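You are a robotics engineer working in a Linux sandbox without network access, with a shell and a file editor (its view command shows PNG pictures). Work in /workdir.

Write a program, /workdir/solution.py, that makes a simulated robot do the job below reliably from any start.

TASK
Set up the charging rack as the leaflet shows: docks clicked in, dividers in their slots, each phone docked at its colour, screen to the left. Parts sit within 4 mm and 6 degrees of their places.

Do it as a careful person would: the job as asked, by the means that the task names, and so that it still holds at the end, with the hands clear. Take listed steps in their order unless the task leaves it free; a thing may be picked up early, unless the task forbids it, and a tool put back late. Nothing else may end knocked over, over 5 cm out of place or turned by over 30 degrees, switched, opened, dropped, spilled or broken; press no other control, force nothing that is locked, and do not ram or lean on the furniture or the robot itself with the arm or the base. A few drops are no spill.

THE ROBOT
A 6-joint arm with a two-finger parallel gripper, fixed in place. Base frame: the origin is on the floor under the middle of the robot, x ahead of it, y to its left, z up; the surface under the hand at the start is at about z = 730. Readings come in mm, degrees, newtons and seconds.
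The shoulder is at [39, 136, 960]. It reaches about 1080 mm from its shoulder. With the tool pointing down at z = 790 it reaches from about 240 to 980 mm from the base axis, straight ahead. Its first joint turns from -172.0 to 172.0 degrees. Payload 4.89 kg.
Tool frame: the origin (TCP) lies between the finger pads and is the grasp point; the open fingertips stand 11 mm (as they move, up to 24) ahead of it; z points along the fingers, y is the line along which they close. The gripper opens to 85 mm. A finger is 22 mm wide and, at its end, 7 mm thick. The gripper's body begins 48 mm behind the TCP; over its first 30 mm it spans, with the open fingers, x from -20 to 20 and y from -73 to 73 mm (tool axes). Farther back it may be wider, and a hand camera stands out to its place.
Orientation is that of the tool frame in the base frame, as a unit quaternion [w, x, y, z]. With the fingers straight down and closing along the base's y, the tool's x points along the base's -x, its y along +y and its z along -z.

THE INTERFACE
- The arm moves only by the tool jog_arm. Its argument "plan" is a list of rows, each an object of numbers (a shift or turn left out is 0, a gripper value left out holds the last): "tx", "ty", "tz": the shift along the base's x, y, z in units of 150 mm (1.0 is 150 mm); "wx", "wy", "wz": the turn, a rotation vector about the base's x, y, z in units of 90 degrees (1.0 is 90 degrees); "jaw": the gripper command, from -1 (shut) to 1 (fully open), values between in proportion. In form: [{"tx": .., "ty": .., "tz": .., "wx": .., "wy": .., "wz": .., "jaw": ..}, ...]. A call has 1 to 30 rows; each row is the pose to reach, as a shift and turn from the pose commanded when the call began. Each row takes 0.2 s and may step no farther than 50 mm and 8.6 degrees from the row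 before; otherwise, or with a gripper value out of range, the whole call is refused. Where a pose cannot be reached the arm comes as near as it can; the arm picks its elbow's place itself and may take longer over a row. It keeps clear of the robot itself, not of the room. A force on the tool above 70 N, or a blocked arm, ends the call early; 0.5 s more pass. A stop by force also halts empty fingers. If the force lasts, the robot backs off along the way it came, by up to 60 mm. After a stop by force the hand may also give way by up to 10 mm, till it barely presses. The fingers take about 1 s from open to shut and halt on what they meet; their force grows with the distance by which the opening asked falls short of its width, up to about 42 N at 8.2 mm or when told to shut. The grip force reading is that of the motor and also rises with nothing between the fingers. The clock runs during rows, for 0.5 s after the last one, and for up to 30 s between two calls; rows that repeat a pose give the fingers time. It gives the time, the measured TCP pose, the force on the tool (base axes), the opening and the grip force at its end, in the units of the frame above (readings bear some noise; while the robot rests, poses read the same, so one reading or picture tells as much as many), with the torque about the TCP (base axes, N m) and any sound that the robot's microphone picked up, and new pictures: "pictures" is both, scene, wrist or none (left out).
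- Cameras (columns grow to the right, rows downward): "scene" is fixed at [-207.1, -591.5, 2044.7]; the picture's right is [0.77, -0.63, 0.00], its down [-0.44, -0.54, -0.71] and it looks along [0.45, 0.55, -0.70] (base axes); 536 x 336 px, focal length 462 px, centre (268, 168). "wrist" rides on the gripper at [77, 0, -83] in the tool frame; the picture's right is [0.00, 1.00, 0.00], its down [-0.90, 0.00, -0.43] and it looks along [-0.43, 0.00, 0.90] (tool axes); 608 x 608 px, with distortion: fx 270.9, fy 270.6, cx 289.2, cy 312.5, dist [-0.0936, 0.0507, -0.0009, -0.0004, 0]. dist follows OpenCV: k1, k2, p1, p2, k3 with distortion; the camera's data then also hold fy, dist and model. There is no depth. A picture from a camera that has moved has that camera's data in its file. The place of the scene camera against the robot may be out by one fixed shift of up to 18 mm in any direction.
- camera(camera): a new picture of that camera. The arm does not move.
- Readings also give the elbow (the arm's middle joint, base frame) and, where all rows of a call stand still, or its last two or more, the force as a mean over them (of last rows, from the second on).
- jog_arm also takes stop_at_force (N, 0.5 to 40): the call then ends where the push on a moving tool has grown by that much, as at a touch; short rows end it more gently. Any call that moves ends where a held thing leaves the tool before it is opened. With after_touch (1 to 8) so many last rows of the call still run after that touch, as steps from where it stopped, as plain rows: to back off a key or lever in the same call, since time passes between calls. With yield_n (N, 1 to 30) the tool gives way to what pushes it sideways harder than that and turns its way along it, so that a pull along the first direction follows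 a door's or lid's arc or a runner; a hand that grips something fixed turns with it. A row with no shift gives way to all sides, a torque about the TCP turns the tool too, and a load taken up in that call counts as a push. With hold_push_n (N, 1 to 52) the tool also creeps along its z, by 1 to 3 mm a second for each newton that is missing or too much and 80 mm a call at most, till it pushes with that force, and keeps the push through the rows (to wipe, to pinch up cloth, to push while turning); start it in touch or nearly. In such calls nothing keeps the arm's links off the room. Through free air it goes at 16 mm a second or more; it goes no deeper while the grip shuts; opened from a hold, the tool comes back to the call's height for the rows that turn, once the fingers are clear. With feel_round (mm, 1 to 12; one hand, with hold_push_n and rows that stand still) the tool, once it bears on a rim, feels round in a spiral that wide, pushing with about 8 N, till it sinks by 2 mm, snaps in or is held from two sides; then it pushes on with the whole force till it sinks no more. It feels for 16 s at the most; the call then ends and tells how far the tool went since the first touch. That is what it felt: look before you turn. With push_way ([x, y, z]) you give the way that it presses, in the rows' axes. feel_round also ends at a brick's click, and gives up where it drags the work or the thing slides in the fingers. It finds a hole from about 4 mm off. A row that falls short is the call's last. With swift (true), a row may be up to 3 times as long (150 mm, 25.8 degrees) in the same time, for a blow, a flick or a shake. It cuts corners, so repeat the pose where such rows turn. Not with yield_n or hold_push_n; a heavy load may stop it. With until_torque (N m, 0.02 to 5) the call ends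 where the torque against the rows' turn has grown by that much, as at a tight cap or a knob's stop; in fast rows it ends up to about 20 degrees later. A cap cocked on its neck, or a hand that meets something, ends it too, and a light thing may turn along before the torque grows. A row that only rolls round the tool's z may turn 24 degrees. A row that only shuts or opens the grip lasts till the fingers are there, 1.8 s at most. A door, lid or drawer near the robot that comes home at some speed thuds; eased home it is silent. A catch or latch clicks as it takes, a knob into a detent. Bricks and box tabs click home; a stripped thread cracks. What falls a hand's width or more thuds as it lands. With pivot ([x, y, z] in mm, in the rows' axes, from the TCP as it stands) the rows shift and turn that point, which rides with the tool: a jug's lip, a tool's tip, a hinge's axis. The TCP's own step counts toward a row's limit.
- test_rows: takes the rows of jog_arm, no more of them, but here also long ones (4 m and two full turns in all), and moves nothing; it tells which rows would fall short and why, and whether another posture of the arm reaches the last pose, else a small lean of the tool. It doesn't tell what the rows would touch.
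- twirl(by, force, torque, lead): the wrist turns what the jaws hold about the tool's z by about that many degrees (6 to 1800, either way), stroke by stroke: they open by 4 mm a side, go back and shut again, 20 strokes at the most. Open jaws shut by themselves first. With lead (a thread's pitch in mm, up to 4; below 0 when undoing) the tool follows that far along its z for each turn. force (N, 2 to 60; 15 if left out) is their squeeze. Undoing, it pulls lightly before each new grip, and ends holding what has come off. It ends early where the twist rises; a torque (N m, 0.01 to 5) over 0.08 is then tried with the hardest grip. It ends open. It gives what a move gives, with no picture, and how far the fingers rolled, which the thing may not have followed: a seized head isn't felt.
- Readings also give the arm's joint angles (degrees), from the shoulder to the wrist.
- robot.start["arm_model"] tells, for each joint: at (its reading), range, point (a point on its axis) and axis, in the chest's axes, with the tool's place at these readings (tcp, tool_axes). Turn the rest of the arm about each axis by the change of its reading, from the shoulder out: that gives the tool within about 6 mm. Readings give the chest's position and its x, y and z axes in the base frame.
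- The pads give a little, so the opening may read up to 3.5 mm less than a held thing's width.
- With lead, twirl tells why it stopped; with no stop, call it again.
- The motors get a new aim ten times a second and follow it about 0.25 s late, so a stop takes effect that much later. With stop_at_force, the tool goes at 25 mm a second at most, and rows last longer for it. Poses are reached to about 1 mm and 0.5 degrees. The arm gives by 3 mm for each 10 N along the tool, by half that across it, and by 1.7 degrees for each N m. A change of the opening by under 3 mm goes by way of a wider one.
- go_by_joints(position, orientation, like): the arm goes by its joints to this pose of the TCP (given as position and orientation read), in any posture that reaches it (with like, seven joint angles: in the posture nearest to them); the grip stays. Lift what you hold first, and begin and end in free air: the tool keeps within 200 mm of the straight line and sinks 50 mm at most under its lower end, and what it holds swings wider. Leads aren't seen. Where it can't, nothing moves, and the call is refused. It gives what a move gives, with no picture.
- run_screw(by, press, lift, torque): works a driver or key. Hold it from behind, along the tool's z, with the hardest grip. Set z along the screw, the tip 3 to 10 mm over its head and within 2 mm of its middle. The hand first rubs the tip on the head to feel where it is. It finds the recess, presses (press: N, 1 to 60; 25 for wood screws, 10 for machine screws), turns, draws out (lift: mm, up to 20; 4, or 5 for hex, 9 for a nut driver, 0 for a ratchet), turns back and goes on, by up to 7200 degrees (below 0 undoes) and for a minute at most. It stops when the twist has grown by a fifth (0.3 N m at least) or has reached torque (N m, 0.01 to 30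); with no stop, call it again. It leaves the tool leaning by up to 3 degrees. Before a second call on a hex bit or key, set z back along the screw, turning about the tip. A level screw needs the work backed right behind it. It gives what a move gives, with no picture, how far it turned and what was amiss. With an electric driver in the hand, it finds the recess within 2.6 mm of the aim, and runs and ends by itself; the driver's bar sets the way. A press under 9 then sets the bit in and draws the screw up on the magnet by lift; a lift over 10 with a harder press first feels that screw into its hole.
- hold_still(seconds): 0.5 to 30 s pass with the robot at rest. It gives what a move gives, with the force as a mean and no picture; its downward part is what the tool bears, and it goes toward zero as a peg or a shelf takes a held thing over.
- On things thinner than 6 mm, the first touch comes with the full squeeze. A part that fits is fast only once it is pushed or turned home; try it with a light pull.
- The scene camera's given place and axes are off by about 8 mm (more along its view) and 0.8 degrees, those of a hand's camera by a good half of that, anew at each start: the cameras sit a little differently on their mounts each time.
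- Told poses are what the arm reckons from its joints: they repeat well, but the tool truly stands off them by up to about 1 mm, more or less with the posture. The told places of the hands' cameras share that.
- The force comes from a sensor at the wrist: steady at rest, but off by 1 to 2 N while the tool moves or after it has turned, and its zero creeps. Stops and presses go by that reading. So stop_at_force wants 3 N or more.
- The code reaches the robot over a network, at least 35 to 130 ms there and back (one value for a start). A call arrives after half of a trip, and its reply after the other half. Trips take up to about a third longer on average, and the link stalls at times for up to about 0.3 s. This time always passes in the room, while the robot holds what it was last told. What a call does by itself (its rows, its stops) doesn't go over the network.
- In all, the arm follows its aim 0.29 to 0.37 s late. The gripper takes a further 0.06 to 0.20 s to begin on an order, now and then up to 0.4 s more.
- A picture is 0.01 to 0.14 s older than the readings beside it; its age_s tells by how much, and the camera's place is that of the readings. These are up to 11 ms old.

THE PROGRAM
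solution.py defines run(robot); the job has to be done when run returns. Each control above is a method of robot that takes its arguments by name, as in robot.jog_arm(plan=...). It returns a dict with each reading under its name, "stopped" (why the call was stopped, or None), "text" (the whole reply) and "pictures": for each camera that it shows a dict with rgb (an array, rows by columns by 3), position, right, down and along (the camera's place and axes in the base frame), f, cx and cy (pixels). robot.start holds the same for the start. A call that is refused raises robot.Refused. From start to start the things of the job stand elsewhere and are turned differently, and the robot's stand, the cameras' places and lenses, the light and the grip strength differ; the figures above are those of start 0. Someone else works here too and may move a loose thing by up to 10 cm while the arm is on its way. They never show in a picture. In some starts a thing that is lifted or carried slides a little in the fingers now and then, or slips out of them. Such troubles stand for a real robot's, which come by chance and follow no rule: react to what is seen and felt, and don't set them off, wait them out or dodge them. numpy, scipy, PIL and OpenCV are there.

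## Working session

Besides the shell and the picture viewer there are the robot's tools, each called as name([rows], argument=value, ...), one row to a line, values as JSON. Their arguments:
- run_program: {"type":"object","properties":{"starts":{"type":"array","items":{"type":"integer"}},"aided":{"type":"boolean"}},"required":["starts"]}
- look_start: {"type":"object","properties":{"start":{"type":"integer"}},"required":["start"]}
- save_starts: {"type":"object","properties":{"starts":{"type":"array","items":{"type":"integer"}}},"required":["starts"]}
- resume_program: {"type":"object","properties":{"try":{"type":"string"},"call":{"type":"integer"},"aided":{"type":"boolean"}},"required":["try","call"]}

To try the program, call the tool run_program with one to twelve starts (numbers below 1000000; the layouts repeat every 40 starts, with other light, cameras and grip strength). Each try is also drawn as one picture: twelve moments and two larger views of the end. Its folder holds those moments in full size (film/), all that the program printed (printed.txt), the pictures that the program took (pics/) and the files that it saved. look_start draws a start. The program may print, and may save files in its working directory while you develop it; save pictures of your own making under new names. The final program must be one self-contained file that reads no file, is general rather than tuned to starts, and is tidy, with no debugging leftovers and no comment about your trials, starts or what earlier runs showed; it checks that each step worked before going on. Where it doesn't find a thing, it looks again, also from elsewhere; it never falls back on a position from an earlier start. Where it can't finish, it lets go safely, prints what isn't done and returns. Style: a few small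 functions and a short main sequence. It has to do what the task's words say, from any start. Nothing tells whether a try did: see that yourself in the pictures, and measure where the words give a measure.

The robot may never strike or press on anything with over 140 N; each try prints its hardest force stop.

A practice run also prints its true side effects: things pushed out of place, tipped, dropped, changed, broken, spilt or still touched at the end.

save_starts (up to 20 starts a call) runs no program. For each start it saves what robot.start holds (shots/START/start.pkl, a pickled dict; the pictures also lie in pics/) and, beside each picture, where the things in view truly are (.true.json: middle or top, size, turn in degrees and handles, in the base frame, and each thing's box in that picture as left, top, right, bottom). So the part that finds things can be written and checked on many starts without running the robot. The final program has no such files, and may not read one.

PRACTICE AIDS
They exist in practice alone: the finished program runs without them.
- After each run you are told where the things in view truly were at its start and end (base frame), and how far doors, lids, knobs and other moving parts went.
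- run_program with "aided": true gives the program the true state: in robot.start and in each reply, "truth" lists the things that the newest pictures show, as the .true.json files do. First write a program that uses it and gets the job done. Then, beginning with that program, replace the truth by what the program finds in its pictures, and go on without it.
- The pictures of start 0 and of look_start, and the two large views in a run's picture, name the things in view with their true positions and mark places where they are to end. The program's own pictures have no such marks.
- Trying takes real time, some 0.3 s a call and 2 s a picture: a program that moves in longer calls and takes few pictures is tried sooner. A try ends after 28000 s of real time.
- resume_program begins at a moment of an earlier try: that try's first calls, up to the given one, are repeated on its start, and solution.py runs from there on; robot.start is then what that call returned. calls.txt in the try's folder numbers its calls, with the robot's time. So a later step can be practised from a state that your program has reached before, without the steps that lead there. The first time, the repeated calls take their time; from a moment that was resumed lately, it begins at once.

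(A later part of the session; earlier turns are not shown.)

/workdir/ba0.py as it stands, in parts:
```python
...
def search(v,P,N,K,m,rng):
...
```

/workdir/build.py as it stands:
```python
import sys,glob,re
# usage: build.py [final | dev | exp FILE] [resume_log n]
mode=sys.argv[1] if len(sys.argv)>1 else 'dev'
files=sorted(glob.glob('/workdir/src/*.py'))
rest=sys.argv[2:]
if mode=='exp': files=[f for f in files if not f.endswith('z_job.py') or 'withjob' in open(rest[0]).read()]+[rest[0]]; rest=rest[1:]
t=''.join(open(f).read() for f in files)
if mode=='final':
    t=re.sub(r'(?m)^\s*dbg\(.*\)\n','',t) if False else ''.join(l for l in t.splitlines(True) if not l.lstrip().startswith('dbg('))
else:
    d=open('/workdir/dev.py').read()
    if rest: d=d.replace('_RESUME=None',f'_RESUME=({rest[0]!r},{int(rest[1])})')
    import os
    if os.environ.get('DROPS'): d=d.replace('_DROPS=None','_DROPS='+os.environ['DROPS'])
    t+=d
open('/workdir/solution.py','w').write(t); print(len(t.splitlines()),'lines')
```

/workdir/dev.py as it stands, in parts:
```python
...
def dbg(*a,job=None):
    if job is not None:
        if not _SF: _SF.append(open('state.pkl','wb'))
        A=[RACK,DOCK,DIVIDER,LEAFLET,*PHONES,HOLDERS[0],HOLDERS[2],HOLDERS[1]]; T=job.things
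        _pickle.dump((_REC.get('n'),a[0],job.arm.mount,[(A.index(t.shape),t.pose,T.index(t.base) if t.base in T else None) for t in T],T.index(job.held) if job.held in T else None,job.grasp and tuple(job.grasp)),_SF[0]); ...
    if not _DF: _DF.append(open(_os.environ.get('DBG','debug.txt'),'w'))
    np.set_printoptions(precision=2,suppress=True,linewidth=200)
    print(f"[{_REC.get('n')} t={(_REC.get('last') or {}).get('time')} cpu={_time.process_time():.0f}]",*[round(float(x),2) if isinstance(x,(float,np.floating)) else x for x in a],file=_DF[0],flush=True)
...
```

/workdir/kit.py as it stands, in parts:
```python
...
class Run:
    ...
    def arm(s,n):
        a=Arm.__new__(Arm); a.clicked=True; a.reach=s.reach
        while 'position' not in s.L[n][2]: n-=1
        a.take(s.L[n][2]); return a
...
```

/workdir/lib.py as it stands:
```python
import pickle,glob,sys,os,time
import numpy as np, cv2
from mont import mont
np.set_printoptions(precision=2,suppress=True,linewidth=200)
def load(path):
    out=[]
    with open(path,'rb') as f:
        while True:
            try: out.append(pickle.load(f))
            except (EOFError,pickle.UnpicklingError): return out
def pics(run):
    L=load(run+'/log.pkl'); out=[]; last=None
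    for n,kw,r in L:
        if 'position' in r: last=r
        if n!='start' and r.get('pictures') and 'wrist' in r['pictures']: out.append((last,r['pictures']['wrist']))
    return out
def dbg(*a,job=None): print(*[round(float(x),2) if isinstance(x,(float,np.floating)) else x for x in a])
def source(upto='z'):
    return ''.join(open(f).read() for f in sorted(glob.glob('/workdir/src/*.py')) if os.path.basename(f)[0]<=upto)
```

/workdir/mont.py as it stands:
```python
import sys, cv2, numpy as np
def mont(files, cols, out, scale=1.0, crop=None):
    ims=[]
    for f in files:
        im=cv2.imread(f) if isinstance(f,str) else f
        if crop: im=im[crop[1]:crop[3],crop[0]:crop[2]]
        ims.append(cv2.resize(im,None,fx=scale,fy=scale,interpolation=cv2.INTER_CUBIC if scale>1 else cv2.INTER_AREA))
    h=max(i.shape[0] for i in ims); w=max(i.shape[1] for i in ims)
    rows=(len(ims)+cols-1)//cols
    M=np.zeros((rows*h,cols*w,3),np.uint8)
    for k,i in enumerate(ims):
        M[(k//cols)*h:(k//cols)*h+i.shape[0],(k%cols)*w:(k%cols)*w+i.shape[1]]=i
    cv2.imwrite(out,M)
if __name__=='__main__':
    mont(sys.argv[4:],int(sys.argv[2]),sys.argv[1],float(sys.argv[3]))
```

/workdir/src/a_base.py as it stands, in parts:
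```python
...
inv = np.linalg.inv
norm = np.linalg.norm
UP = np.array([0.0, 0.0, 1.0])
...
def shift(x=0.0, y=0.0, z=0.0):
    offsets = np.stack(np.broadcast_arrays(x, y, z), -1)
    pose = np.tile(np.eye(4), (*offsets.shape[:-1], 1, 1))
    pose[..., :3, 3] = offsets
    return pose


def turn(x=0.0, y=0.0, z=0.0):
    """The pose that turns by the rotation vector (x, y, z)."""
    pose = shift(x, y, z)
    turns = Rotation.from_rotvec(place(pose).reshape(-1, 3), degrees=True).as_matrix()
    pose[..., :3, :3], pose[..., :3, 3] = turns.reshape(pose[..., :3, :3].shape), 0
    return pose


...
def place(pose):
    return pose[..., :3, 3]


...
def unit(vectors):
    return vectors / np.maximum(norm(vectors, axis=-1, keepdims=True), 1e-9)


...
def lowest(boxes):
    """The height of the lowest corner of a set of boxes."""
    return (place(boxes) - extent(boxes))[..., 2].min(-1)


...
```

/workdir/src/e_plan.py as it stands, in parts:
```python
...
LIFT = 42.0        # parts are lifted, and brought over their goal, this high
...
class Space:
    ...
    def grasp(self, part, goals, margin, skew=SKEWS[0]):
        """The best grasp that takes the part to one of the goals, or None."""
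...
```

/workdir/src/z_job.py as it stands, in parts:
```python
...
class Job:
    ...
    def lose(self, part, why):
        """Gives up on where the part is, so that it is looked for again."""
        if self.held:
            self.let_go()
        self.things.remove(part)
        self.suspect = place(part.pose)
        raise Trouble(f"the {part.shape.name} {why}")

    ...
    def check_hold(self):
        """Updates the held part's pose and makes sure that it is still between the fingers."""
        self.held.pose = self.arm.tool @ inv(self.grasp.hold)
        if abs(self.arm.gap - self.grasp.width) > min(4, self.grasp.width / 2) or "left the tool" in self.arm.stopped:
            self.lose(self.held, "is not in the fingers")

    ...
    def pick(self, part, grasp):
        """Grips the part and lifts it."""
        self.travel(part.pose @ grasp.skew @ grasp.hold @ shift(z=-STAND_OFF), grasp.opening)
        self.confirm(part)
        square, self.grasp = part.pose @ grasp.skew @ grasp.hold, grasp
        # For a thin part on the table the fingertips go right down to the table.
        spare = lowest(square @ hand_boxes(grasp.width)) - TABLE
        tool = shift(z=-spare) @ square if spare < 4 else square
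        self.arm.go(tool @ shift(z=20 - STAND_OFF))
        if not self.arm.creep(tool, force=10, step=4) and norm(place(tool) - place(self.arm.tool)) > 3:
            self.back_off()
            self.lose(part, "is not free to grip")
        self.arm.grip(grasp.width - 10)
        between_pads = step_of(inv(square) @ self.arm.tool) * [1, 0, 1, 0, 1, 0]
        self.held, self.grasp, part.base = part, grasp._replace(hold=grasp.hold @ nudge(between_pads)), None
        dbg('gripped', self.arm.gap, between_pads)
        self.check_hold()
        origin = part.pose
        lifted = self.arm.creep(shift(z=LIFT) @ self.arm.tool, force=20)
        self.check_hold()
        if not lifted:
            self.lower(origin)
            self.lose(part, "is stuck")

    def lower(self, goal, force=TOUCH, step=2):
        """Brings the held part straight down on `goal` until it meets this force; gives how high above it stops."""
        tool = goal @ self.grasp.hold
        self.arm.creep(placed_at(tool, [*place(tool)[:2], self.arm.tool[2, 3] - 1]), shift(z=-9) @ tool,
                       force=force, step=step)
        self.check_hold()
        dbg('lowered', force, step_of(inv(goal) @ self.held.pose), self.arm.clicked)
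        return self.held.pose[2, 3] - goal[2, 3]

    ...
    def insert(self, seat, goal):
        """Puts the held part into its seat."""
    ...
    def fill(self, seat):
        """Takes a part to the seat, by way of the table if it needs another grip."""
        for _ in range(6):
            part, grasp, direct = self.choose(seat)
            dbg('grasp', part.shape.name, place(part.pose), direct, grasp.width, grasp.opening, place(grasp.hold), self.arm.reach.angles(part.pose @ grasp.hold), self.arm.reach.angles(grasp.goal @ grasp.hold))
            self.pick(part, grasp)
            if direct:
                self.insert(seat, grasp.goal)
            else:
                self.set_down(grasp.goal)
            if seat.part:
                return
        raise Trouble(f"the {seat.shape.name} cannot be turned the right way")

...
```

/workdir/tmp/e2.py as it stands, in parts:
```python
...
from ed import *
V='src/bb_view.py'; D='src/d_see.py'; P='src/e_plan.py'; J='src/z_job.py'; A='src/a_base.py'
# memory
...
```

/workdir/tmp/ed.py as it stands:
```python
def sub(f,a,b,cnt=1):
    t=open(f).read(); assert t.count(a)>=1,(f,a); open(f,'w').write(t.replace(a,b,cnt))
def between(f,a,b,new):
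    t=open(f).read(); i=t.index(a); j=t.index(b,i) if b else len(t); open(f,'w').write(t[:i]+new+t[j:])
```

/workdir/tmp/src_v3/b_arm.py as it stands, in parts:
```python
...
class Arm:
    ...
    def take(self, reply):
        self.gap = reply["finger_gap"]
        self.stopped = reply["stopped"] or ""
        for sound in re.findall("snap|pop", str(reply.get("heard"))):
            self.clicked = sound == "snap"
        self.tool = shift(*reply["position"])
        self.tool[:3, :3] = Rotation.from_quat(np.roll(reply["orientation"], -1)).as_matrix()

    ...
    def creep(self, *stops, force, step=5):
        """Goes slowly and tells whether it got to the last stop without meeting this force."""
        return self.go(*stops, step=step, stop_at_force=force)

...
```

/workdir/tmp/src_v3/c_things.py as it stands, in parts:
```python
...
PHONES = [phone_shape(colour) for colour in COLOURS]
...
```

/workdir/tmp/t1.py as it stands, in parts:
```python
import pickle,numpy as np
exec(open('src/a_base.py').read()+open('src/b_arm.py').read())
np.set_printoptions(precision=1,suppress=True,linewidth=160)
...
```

```bash
cd /workdir && cat > tmp/w2.py <<'EOF'
from lib import *
import re
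rows=[]
for d in sorted(glob.glob('runs/01[457]_*')):
    if not os.path.exists(d+'/debug.txt'): continue
    L=load(d+'/log.pkl'); kind=None
    for line in open(d+'/debug.txt'):
        m=re.match(r'\[(\d+) .*?\] (grasp|gripped) (\S+)( phone)?',line)
        if not m: continue
        if m[2]=='grasp': kind='phone' if m[4] else m[3]; continue
        n=int(m[1])
        if n+1>=len(L) or L[n+1][1].get('stop_at_force')!=20: continue
        f=lambda k:np.array(L[k][2].get('mean force',L[k][2]['ft_force'])); t=lambda k:np.array(L[k][2]['torque'])
        if L[n+1][2]['finger_gap']<1: continue
        rows.append((d,n,kind,f(n+1)[2],(f(n+1)-f(n-1))[2],(f(n+1)-f(n))[2],np.linalg.norm(t(n+1)),np.linalg.norm(t(n+1)-t(n-1)),f(n+2)[2] if n+2<len(L) and 'ft_force' in L[n+2][2] else 0))
    del L
pickle.dump(rows,open('tmp/w2.pkl','wb'))
for k in ('dock','divider','phone'):
    A=np.array([r[3:] for r in rows if r[2]==k]); print(k,len(A)); print(np.percentile(A,[0,1,10,50,90,99,100],axis=0).T)
for r in sorted(rows,key=lambda r:r[4])[:12]: print(r[:3],np.round(r[3:],2))
print([k for k in load('runs/017_start47/log.pkl')[211][2]])
EOF
./py tmp/w2.py
```

```text
dock 150
[[-1.41 -1.35 -1.02 -0.58 -0.11  0.26  0.52]
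 [-2.08 -1.91 -1.2  -0.55  0.11  0.68  0.71]
 [-2.42 -2.27 -1.47 -0.68  0.11  0.57  0.81]
 [ 0.01  0.02  0.03  0.06  0.12  0.2   0.35]
 [ 0.02  0.02  0.04  0.1   0.16  0.31  0.51]
 [-5.77 -2.16 -1.06 -0.39  0.41  2.71  3.7 ]]
divider 135
[[-3.47 -1.6  -1.08 -0.61 -0.18  0.34  0.43]
 [-3.27 -1.99 -1.24 -0.59  0.19  1.23  1.55]
 [-3.21 -2.47 -1.26 -0.68  0.22  1.24  1.35]
 [ 0.01  0.01  0.03  0.07  0.15  0.23  0.34]
 [ 0.02  0.02  0.04  0.11  0.21  0.33  0.35]
 [-4.75 -4.6  -3.98 -0.62  0.95  1.59 35.77]]
phone 121
[[-2.38 -2.16 -1.8  -1.48 -1.2  -1.   -0.78]
 [-3.11 -2.8  -2.07 -1.45 -1.01 -0.57 -0.45]
 [-3.1  -3.05 -2.15 -1.5  -1.03 -0.62 -0.57]
 [ 0.    0.01  0.02  0.06  0.12  0.19  0.22]
 [ 0.01  0.02  0.04  0.08  0.16  0.28  0.35]
 [-3.52 -3.26 -2.5  -1.42  1.64  3.01  3.05]]
('runs/017_start47', 210, 'divider') [-3.47 -3.27 -3.21  0.34  0.33 -1.3 ]
('runs/017_start60', 339, 'phone') [-1.89 -3.11 -3.09  0.14  0.2  -1.62]
('runs/017_start48', 342, 'phone') [-1.97 -2.8  -3.1   0.14  0.11 -2.04]
('runs/015_start242', 428, 'phone') [-2.13 -2.78 -2.9   0.22  0.35 -3.01]
('runs/014_start219', 322, 'phone') [-2.38 -2.49 -2.75  0.06  0.1  -0.09]
('runs/017_start60', 372, 'phone') [-1.94 -2.36 -2.61  0.09  0.08 -1.42]
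('runs/017_start70', 341, 'phone') [-1.79 -2.34 -2.15  0.14  0.17  1.64]
('runs/017_start76', 280, 'phone') [-2.17 -2.33 -2.44  0.02  0.15 -3.3 ]
('runs/014_start201', 286, 'phone') [-1.53 -2.26 -2.27  0.11  0.1   1.44]
('runs/014_start242', 152, 'divider') [-1.08 -2.16 -2.3   0.15  0.27  0.28]
('runs/014_start219', 361, 'phone') [-1.7  -2.14 -2.04  0.04  0.08  0.44]
('runs/014_start277', 285, 'phone') [-1.78 -2.13 -2.23  0.    0.04  2.35]
['stopped', 'text', 'time', 'position', 'orientation', 'ft_force', 'mean force', 'torque', 'finger_gap', 'grasp_force', 'joint angles', 'elbow', "joints allow a turn about the tool's z of", 'chest position', 'chest axes', 'truth', 'pictures']
```

```bash
cd /workdir && cat > tmp/w3.py <<'EOF'
import glob,re,numpy as np
S=[]
for d in sorted(glob.glob('runs/01[2457]_*/debug.txt')):
    on=False
    for line in open(d):
        m=re.match(r'\[(\d+) .*?\] (grasp|gripped|lowered) (.*)',line)
        if not m: continue
        if m[2]=='grasp': direct=' True ' in m[3]; kind=m[3].split('[')[0]
        elif m[2]=='gripped': on=direct
        elif on:
            on=False; v=np.array(re.search(r'\[(.*?)\]',m[3])[1].split(),float); S.append((round(v[2],1),d[5:17],m[1],kind))
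S.sort(); print(len(S),S[:6],S[-30:])
EOF
python tmp/w3.py; for s in 60 64 70 71 73 76 48; do echo "== $s"; grep -h "TROUBLE\|felt\| False [0-9]" runs/017_start$s/debug.txt | sed 's/ cpu=[0-9]*//' | cut -c1-190; done
```

```text
378 [(np.float64(-10.0), '012_start179', '480', 'white phone '), (np.float64(-8.5), '015_start242', '462', 'blue phone '), (np.float64(-3.5), '014_start277', '92', 'dock '), (np.float64(-2.5), '014_start242', '324', 'divider '), (np.float64(-1.8), '015_start242', '321', 'divider '), (np.float64(-1.4), '017_start73/', '33', 'dock ')] [(np.float64(1.5), '015_start201', '322', 'divider '), (np.float64(1.6), '014_start277', '246', 'divider '), (np.float64(1.6), '015_start206', '227', 'dock '), (np.float64(1.6), '017_start64/', '236', 'divider '), (np.float64(1.7), '017_start48/', '239', 'divider '), (np.float64(1.8), '017_start47/', '64', 'dock '), (np.float64(1.8), '017_start73/', '66', 'dock '), (np.float64(2.0), '017_start71/', '33', 'dock '), (np.float64(2.4), '012_start179', '165', 'dock '), (np.float64(2.5), '014_start206', '90', 'dock '), (np.float64(2.6), '015_start265', '44', 'dock '), (np.float64(2.7), '015_start179', '63', 'dock '), (np.float64(3.2), '014_start219', '182', 'divider '), (np.float64(3.4), '012_start179', '282', 'divider '), (np.float64(3.4), '014_start219', '198', 'divider '), (np.float64(3.7), '017_start73/', '262', 'red phone '), (np.float64(4.3), '017_start73/', '140', 'divider '), (np.float64(5.1), '014_start206', '271', 'divider '), (np.float64(5.2), '012_start179', '496', 'purple phone '), (np.float64(5.3), '017_start60/', '342', 'yellow phone '), (np.float64(6.0), '012_start179', '297', 'divider '), (np.float64(6.4), '017_start60/', '250', 'divider '), (np.float64(6.9), '014_start219', '166', 'divider '), (np.float64(8.0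), '012_start179', '181', 'dock '), (np.float64(9.8), '017_start47/', '171', 'divider '), (np.float64(22.5), '014_start206', '398', 'purple phone '), (np.float64(23.0), '015_start206', '192', 'dock '), (np.float64(28.9), '017_start47/', '213', 'divider '), (np.float64(30.5), '012_start179', '446', 'yellow phone '), (np.float64(43.3), '017_start47/', '257', 'divider ')]
== 60
[36 t=112.1] felt [-0.08  1.46 -0.69] stopped in row 2: it sank and bears again, or is held from two sides; the commanded pose is now the measured one
[141 t=371.5] TROUBLE the divider is not in the fingers
[171 t=460.2] felt [-0.15  1.29 -1.09] stopped in row 2: it sank and bears again, or is held from two sides; the commanded pose is now the measured one
[220 t=614.9] felt [-0.76 -1.28 -0.98] 
[253 t=724.3] felt [-0.34 -0.42 -1.4 ] 
[328 t=928.0] felt [-0.09  0.35  4.3 ] stopped in row 2: it sank and bears again, or is held from two sides; the commanded pose is now the measured one
[345 t=977.2] felt [-0.52 -0.09 -0.1 ] stopped in row 2: it sank and bears again, or is held from two sides; the commanded pose is now the measured one
[378 t=1072.3] felt [-0.85 -1.05  0.01] stopped in row 2: it sank and bears again, or is held from two sides; the commanded pose is now the measured one
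== 64
[68 t=182.2] felt [ 0.86  0.03 -0.8 ] stopped in row 2: it sank and bears again, or is held from two sides; the commanded pose is now the measured one
[281 t=743.2] felt [-0.47 -0.38  0.11] stopped in row 2: it sank and bears again, or is held from two sides; the commanded pose is now the measured one
[298 t=791.1] felt [-0.16 -0.1  -0.3 ] stopped in row 2: it sank and bears again, or is held from two sides; the commanded pose is now the measured one
[316 t=849.4] felt [-2.27  1.7   0.12] stopped in row 2: it sank and bears again, or is held from two sides; the commanded pose is now the measured one
[333 t=902.0] felt [-1.63  0.25  0.15] stopped in row 2: it sank and bears again, or is held from two sides; the commanded pose is now the measured one
[350 t=954.0] felt [-0.96  0.15  0.  ] stopped in row 2: it sank and bears again, or is held from two sides; the commanded pose is now the measured one
== 70
[296 t=829.6] felt [-0.51 -0.17  0.41] stopped in row 2: it sank and bears again, or is held from two sides; the commanded pose is now the measured one
[313 t=893.4] felt [-1.   -2.09 -0.09] 
[330 t=960.1] felt [ 0.19 -2.92 -0.26] 
== 71
[105 t=289.8] grasp dock [840.35 613.69 752.12] False 66.0 82.0 [ 0.   10.67 15.24] [ 27.79  31.33 -24.19] [143.44 -55.    -0.  ]
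[128 t=364.5] felt [-1.09  0.85 -0.92] stopped in row 2: it sank and bears again, or is held from two sides; the commanded pose is now the measured one
[251 t=706.9] felt [-0.78  0.39 -1.2 ] stopped in row 2: it sank and bears again, or is held from two sides; the commanded pose is now the measured one
[278 t=787.4] felt [-0.53 -0.56  0.02] 
[295 t=838.8] felt [-0.77  0.01 -0.1 ] stopped in row 2: it sank and bears again, or is held from two sides; the commanded pose is now the measured one
[329 t=940.6] felt [-1.05  0.57  0.11] stopped in row 2: it sank and bears again, or is held from two sides; the commanded pose is now the measured one
[363 t=1040.8] felt [-1.03  0.3   0.3 ] stopped in row 2: it sank and bears again, or is held from two sides; the commanded pose is now the measured one
== 73
[36 t=111.1] felt [ 1.8   0.04 -0.49] stopped in row 2: it sank and bears again, or is held from two sides; the commanded pose is now the measured one
[265 t=706.7] felt [1.14 0.17 0.1 ] stopped in row 2: it sank and bears again, or is held from two sides; the commanded pose is now the measured one
[330 t=907.4] felt [-1.91  2.81 -0.35] 
== 76
[36 t=112.1] felt [ 0.94  0.41 -0.  ] stopped in row 2: it sank and bears again, or is held from two sides; the commanded pose is now the measured one
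[69 t=199.4] felt [-0.26  0.74 -0.8 ] stopped in row 2: it sank and bears again, or is held from two sides; the commanded pose is now the measured one
[144 t=393.8] felt [ 1.28  0.99 -1.4 ] stopped in row 2: it sank and bears again, or is held from two sides; the commanded pose is now the measured one
[161 t=457.0] felt [ 0.8   0.42 -1.51] 
[178 t=506.1] felt [ 1.54  0.99 -1.19] stopped in row 2: it sank and bears again, or is held from two sides; the commanded pose is now the measured one
[243 t=705.8] felt [ 0.61  0.6  -1.5 ] 
[318 t=921.3] felt [-0.66  0.23  0.1 ] stopped in row 2: it sank and bears again, or is held from two sides; the commanded pose is now the measured one
[335 t=972.1] felt [-0.43  0.15 -0.28] stopped in row 2: it sank and bears again, or is held from two sides; the commanded pose is now the measured one
[352 t=1024.1] felt [-1.12  1.54 -0.1 ] stopped in row 2: it sank and bears again, or is held from two sides; the commanded pose is now the measured one
== 48
[36 t=103.5] felt [ 0.1  -0.51 -0.6 ] stopped in row 2: it sank and bears again, or is held from two sides; the commanded pose is now the measured one
[160 t=409.0] felt [-0.65 -0.11 -1.4 ] stopped in row 2: it sank and bears again, or is held from two sides; the commanded pose is now the measured one
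[209 t=542.2] felt [-1.23 -1.53 -0.89] stopped in row 2: it sank and bears again, or is held from two sides; the commanded pose is now the measured one
```

```bash
cd /workdir && cat > tmp/e3.py <<'EOF'
import sys; sys.path.insert(0,'tmp')
from ed import *
J='src/z_job.py'; B='src/b_arm.py'
between(J,"        origin = part.pose\n","    def lower(",'''
    def lift(self):
        """Lifts the held part, and makes sure that nothing else comes with it."""
        part, tool = self.held, self.arm.tool
        lean = np.degrees(np.arcsin(part.pose[2, 1]))
        if abs(lean) < 8:
            # A part that leans in a slot would jam there, so it is set upright first.
            foot = shift(*place(part.pose)[:2], lowest(part.solids) + 6)
            tool = foot @ turn(*lean * unit(np.cross(UP, part.pose[:3, 1]))) @ inv(foot) @ tool
        lifted = self.arm.creep(tool, shift(z=LIFT) @ tool, force=20)
        self.check_hold()
        dbg('lifted', lean, self.arm.load, part.pose[2, 1])
        if not lifted or self.arm.load > (2.9 if part.shape in PHONES else 2.1):
            self.lower(tool @ inv(self.grasp.hold))
            self.lose(part, "is stuck")

''')
sub(J,'"""Grips the part and lifts it."""','"""Takes a close look at the part and grips it."""')
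sub(J,"            self.pick(part, grasp)\n","            self.pick(part, grasp)\n            self.lift()\n")
sub(B,'''        self.gap = reply["finger_gap"]\n''','''        self.gap, self.load = reply["finger_gap"], -reply["ft_force"][2]\n''')
sub(B,'''        self.gap, self.load = reply["finger_gap"], -reply["ft_force"][2]\n''','''        self.gap, self.load = reply["finger_gap"], -reply.get("mean force", reply["ft_force"])[2]\n''')
EOF
python tmp/e3.py; cat > tmp/t9.py <<'EOF'
import os; os.environ['UPTO']='z'
from kit import *
p=shift(600,0,766)@turn(z=37)@turn(x=4)@turn(y=18)
lean=np.degrees(np.arcsin(p[2,1])); q=turn(*lean*unit(np.cross(UP,p[:3,1])))@p
print(lean,q[2,1])
EOF
./py tmp/t9.py; sed -n '/def pick/,/def lower/p' src/z_job.py
```

```text
4.0 9.050425495455312e-18
    def pick(self, part, grasp):
        """Takes a close look at the part and grips it."""
        self.travel(part.pose @ grasp.skew @ grasp.hold @ shift(z=-STAND_OFF), grasp.opening)
        self.confirm(part)
        square, self.grasp = part.pose @ grasp.skew @ grasp.hold, grasp
        # For a thin part on the table the fingertips go right down to the table.
        spare = lowest(square @ hand_boxes(grasp.width)) - TABLE
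        tool = shift(z=-spare) @ square if spare < 4 else square
        self.arm.go(tool @ shift(z=20 - STAND_OFF))
        if not self.arm.creep(tool, force=10, step=4) and norm(place(tool) - place(self.arm.tool)) > 3:
            self.back_off()
            self.lose(part, "is not free to grip")
        self.arm.grip(grasp.width - 10)
        between_pads = step_of(inv(square) @ self.arm.tool) * [1, 0, 1, 0, 1, 0]
        self.held, self.grasp, part.base = part, grasp._replace(hold=grasp.hold @ nudge(between_pads)), None
        dbg('gripped', self.arm.gap, between_pads)
        self.check_hold()

    def lift(self):
        """Lifts the held part, and makes sure that nothing else comes with it."""
        part, tool = self.held, self.arm.tool
        lean = np.degrees(np.arcsin(part.pose[2, 1]))
        if abs(lean) < 8:
            # A part that leans in a slot would jam there, so it is set upright first.
            foot = shift(*place(part.pose)[:2], lowest(part.solids) + 6)
            tool = foot @ turn(*lean * unit(np.cross(UP, part.pose[:3, 1]))) @ inv(foot) @ tool
        lifted = self.arm.creep(tool, shift(z=LIFT) @ tool, force=20)
        self.check_hold()
        dbg('lifted', lean, self.arm.load, part.pose[2, 1])
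        if not lifted or self.arm.load > (2.9 if part.shape in PHONES else 2.1):
            self.lower(tool @ inv(self.grasp.hold))
            self.lose(part, "is stuck")

    def lower(self, goal, force=TOUCH, step=2):
```

```bash
cd /workdir && python build.py dev /workdir/runs/017_start47/log.pkl 205 && sed -n 203,208p runs/017_start47/calls.txt | cut -c1-100
```

```text
1474 lines
203 542.0 s camera
204 545.9 s jog_arm
205 545.9 s camera
206 558.9 s jog_arm
207 558.9 s camera
208 560.5 s jog_arm
```

resume_program(try="017_start47", call=205, aided=true)

```text
start 47: the program ran to its end; ended at 1272 s after 247 calls; force stops 0; side effects: none; picture: runs/018_start47/film.png
truly, at the start (base frame, mm): black divider middle [490.0, -29.0, 766.0], turned 2.0 degrees; black divider middle [522.0, -28.0, 766.0], turned 2.0 degrees; black divider middle [554.0, -27.0, 766.0], turned 2.0 degrees; black divider middle [586.0, -27.0, 766.0], turned 2.0 degrees; black divider middle [618.0, -26.0, 766.0], turned 2.0 degrees; black divider middle [650.0, -25.0, 766.0], turned 2.0 degrees; black divider middle [681.0, -24.0, 766.0], turned 2.0 degrees; small red phone middle [693.0, 570.0, 796.0], turned 6.0 degrees; small blue phone middle [568.0, 557.0, 796.0], turned 6.0 degrees; small green phone middle [776.0, 580.0, 796.0], turned 6.0 degrees; small yellow phone middle [609.0, 561.0, 796.0], turned 6.0 degrees; small white phone middle [735.0, 575.0, 796.0], turned 6.0 degrees; small purple phone middle [651.0, 566.0, 796.0], turned 6.0 degrees; white dock middle [744.0, 477.0, 747.0], turned 57.0 degrees; white dock middle [710.0, 306.0, 756.0], turned -86.0 degrees; white dock middle [714.0, 256.0, 756.0], turned -86.0 degrees
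truly, at the end (base frame, mm): black divider middle [580.0, 120.0, 770.0], turned 90.0 degrees; black divider middle [580.0, 170.0, 770.0], turned 90.0 degrees; black divider middle [580.0, 220.0, 770.0], turned 90.0 degrees; black divider middle [580.0, 270.0, 770.0], turned 90.0 degrees; black divider middle [580.0, 321.0, 770.0], turned 90.0 degrees; black divider middle [580.0, 370.0, 770.0], turned 90.0 degrees; black divider middle [580.0, 421.0, 770.0], turned 90.0 degrees; small red phone middle [580.0, 395.0, 820.0], turned -90.0 degrees; small blue phone middle [580.0, 345.0, 820.0], turned -90.0 degrees; small green phone middle [580.0, 295.0, 820.0], turned -90.0 degrees; small yellow phone middle [580.0, 245.0, 820.0], turned -90.0 degrees; small white phone middle [580.0, 195.0, 820.0], turned -90.0 degrees; small purple phone middle [580.0, 145.0, 820.0], turned -90.0 degrees; white dock middle [580.0, 395.0, 759.0], turned 90.0 degrees; white dock middle [580.0, 295.0, 759.0], turned -90.0 degrees; white dock middle [580.0, 245.0, 759.0], turned -90.0 degrees
Looking again: the dock has moved
Looking again: the divider is not in the fingers
Looking again: the yellow phone is not in the fingers
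The rack is set up.
```

```bash
cd /workdir && grep -v "\] review \|candidate" runs/018_start47/debug.txt | sed 's/ cpu=[0-9]*//' | awk -F'[][ ]' '($2>=205 && $2<=222)' | cut -c1-190; grep "lifted" runs/018_start47/debug.txt | cut -c1-80 | tail -22;  grep -A22 "TROUBLE the yellow" runs/018_start47/debug.txt | grep -v "\] review " | cut -c1-150; DROPS='(1,1,1)' python build.py dev
```

```text
[205 t=545.9] loose divider [4918. 4902. 3095. 3015. 2502.]
[205 t=545.9] reviewed
[205 t=545.9] grasp divider [651.31 -25.08 765.36] True 4.0 20.0 [ 0.   -0.   33.38] [-88.59  -0.36  -4.19] [-0.2   0.01  0.02]
[207 t=578.2] before pick divider [651.31 -25.08 765.36   3.55   3.07  91.36]
[207 t=578.2] at pick divider [651.32 -24.17 765.14   3.37   2.94  91.33] 0.75 0.89
[210 t=584.3] gripped 4.1 [-0.1  -0.    0.64  0.    0.13 -0.  ]
[211 t=588.3] lifted 4.13 -0.69 -0.01
[213 t=599.2] lowered 5.0 [-0.54  0.46  3.41  0.48  0.12 -0.14] True
[215 t=605.0] lowered 5.0 [ 0.98 -0.07 10.4  -0.21  0.24  0.43] True
[216 t=608.4] felt [-1.17  0.13 -1.1 ] stopped in row 2: it sank and bears again, or is held from two sides; the commanded pose is now the measured one
[217 t=610.9] lowered 8.0 [-0.1  -0.1  -1.1   0.02 -0.22 -0.14] True
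[221 t=619.8] pressed 10 -0.87 True
[222 t=621.1] grasp divider [617.31 -25.2  765.58] True 4.0 20.0 [ 0.   -0.   34.38] [-88.58  -0.     0.02] [-0.2   0.01  0.02]
[51 t=157.6 cpu=68] lifted 84.31 0.4 1.0
[61 t=184.4 cpu=69] lifted 89.74 0.34 1.0
[79 t=235.9 cpu=70] lifted -10.77 0.57 -0.19
[95 t=277.8 cpu=72] lifted -0.34 -0.12 -0.01
[111 t=317.2 cpu=74] lifted -0.11 -0.36 -0.0
[127 t=356.8 cpu=75] lifted -0.35 0.07 -0.01
[143 t=396.1 cpu=77] lifted -0.11 0.03 -0.0
[169 t=458.4 cpu=88] lifted 0.24 0.21 0.0
[211 t=588.3 cpu=111] lifted 4.13 -0.69 -0.01
[228 t=636.2 cpu=113] lifted 0.16 0.39 0.0
[244 t=682.8 cpu=115] lifted -0.08 0.54 -0.0
[260 t=726.9 cpu=117] lifted -0.57 0.58 0.01
[276 t=772.0 cpu=119] lifted -0.16 0.47 0.0
[292 t=814.8 cpu=121] lifted -0.25 1.34 -0.0
[318 t=878.4 cpu=131] lifted 0.0 1.28 0.0
[335 t=926.1 cpu=133] lifted 0.08 1.33 -0.0
[352 t=978.5 cpu=136] lifted -0.19 1.06 0.01
[369 t=1028.9 cpu=139] lifted -0.17 1.11 -0.0
[396 t=1096.4 cpu=160] lifted -89.87 1.39 -1.0
[415 t=1169.4 cpu=163] lifted -0.16 0.8 0.0
[431 t=1216.2 cpu=166] lifted -0.02 0.93 0.0
[372 t=1035.7 cpu=140] TROUBLE the yellow phone is not in the fingers
[382 t=1054.3 cpu=144] followed [ 0.1   0.73  0.01 -0.    0.   -0.13]
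[382 t=1054.3 cpu=145] followed [ 0.  0.  0. -0. -0. -0.]
[382 t=1054.3 cpu=146] followed [ 0.  0.  0.  0. -0.  0.]
[390 t=1072.2 cpu=156] candidate [452.32 545.44 737.03] 0.64 0.93 28226.44
[390 t=1072.2 cpu=156] candidate [452.55 545.76 734.31] 0.72 0.95 28798.05
[390 t=1072.2 cpu=157] candidate [452.53 545.83 734.19] 0.73 0.95 28675.05
[390 t=1072.2 cpu=157] candidate [452.55 545.77 734.31] 0.72 0.4 4210.03
[390 t=1072.2 cpu=157] candidate [452.52 545.84 734.27] 0.74 0.4 4198.35
[390 t=1072.2 cpu=158] candidate [452.55 545.76 734.31] 0.74 0.96 29736.85
[390 t=1072.2 cpu=158] candidate [452.52 545.83 734.17] 0.75 0.96 29601.31
1474 lines
```

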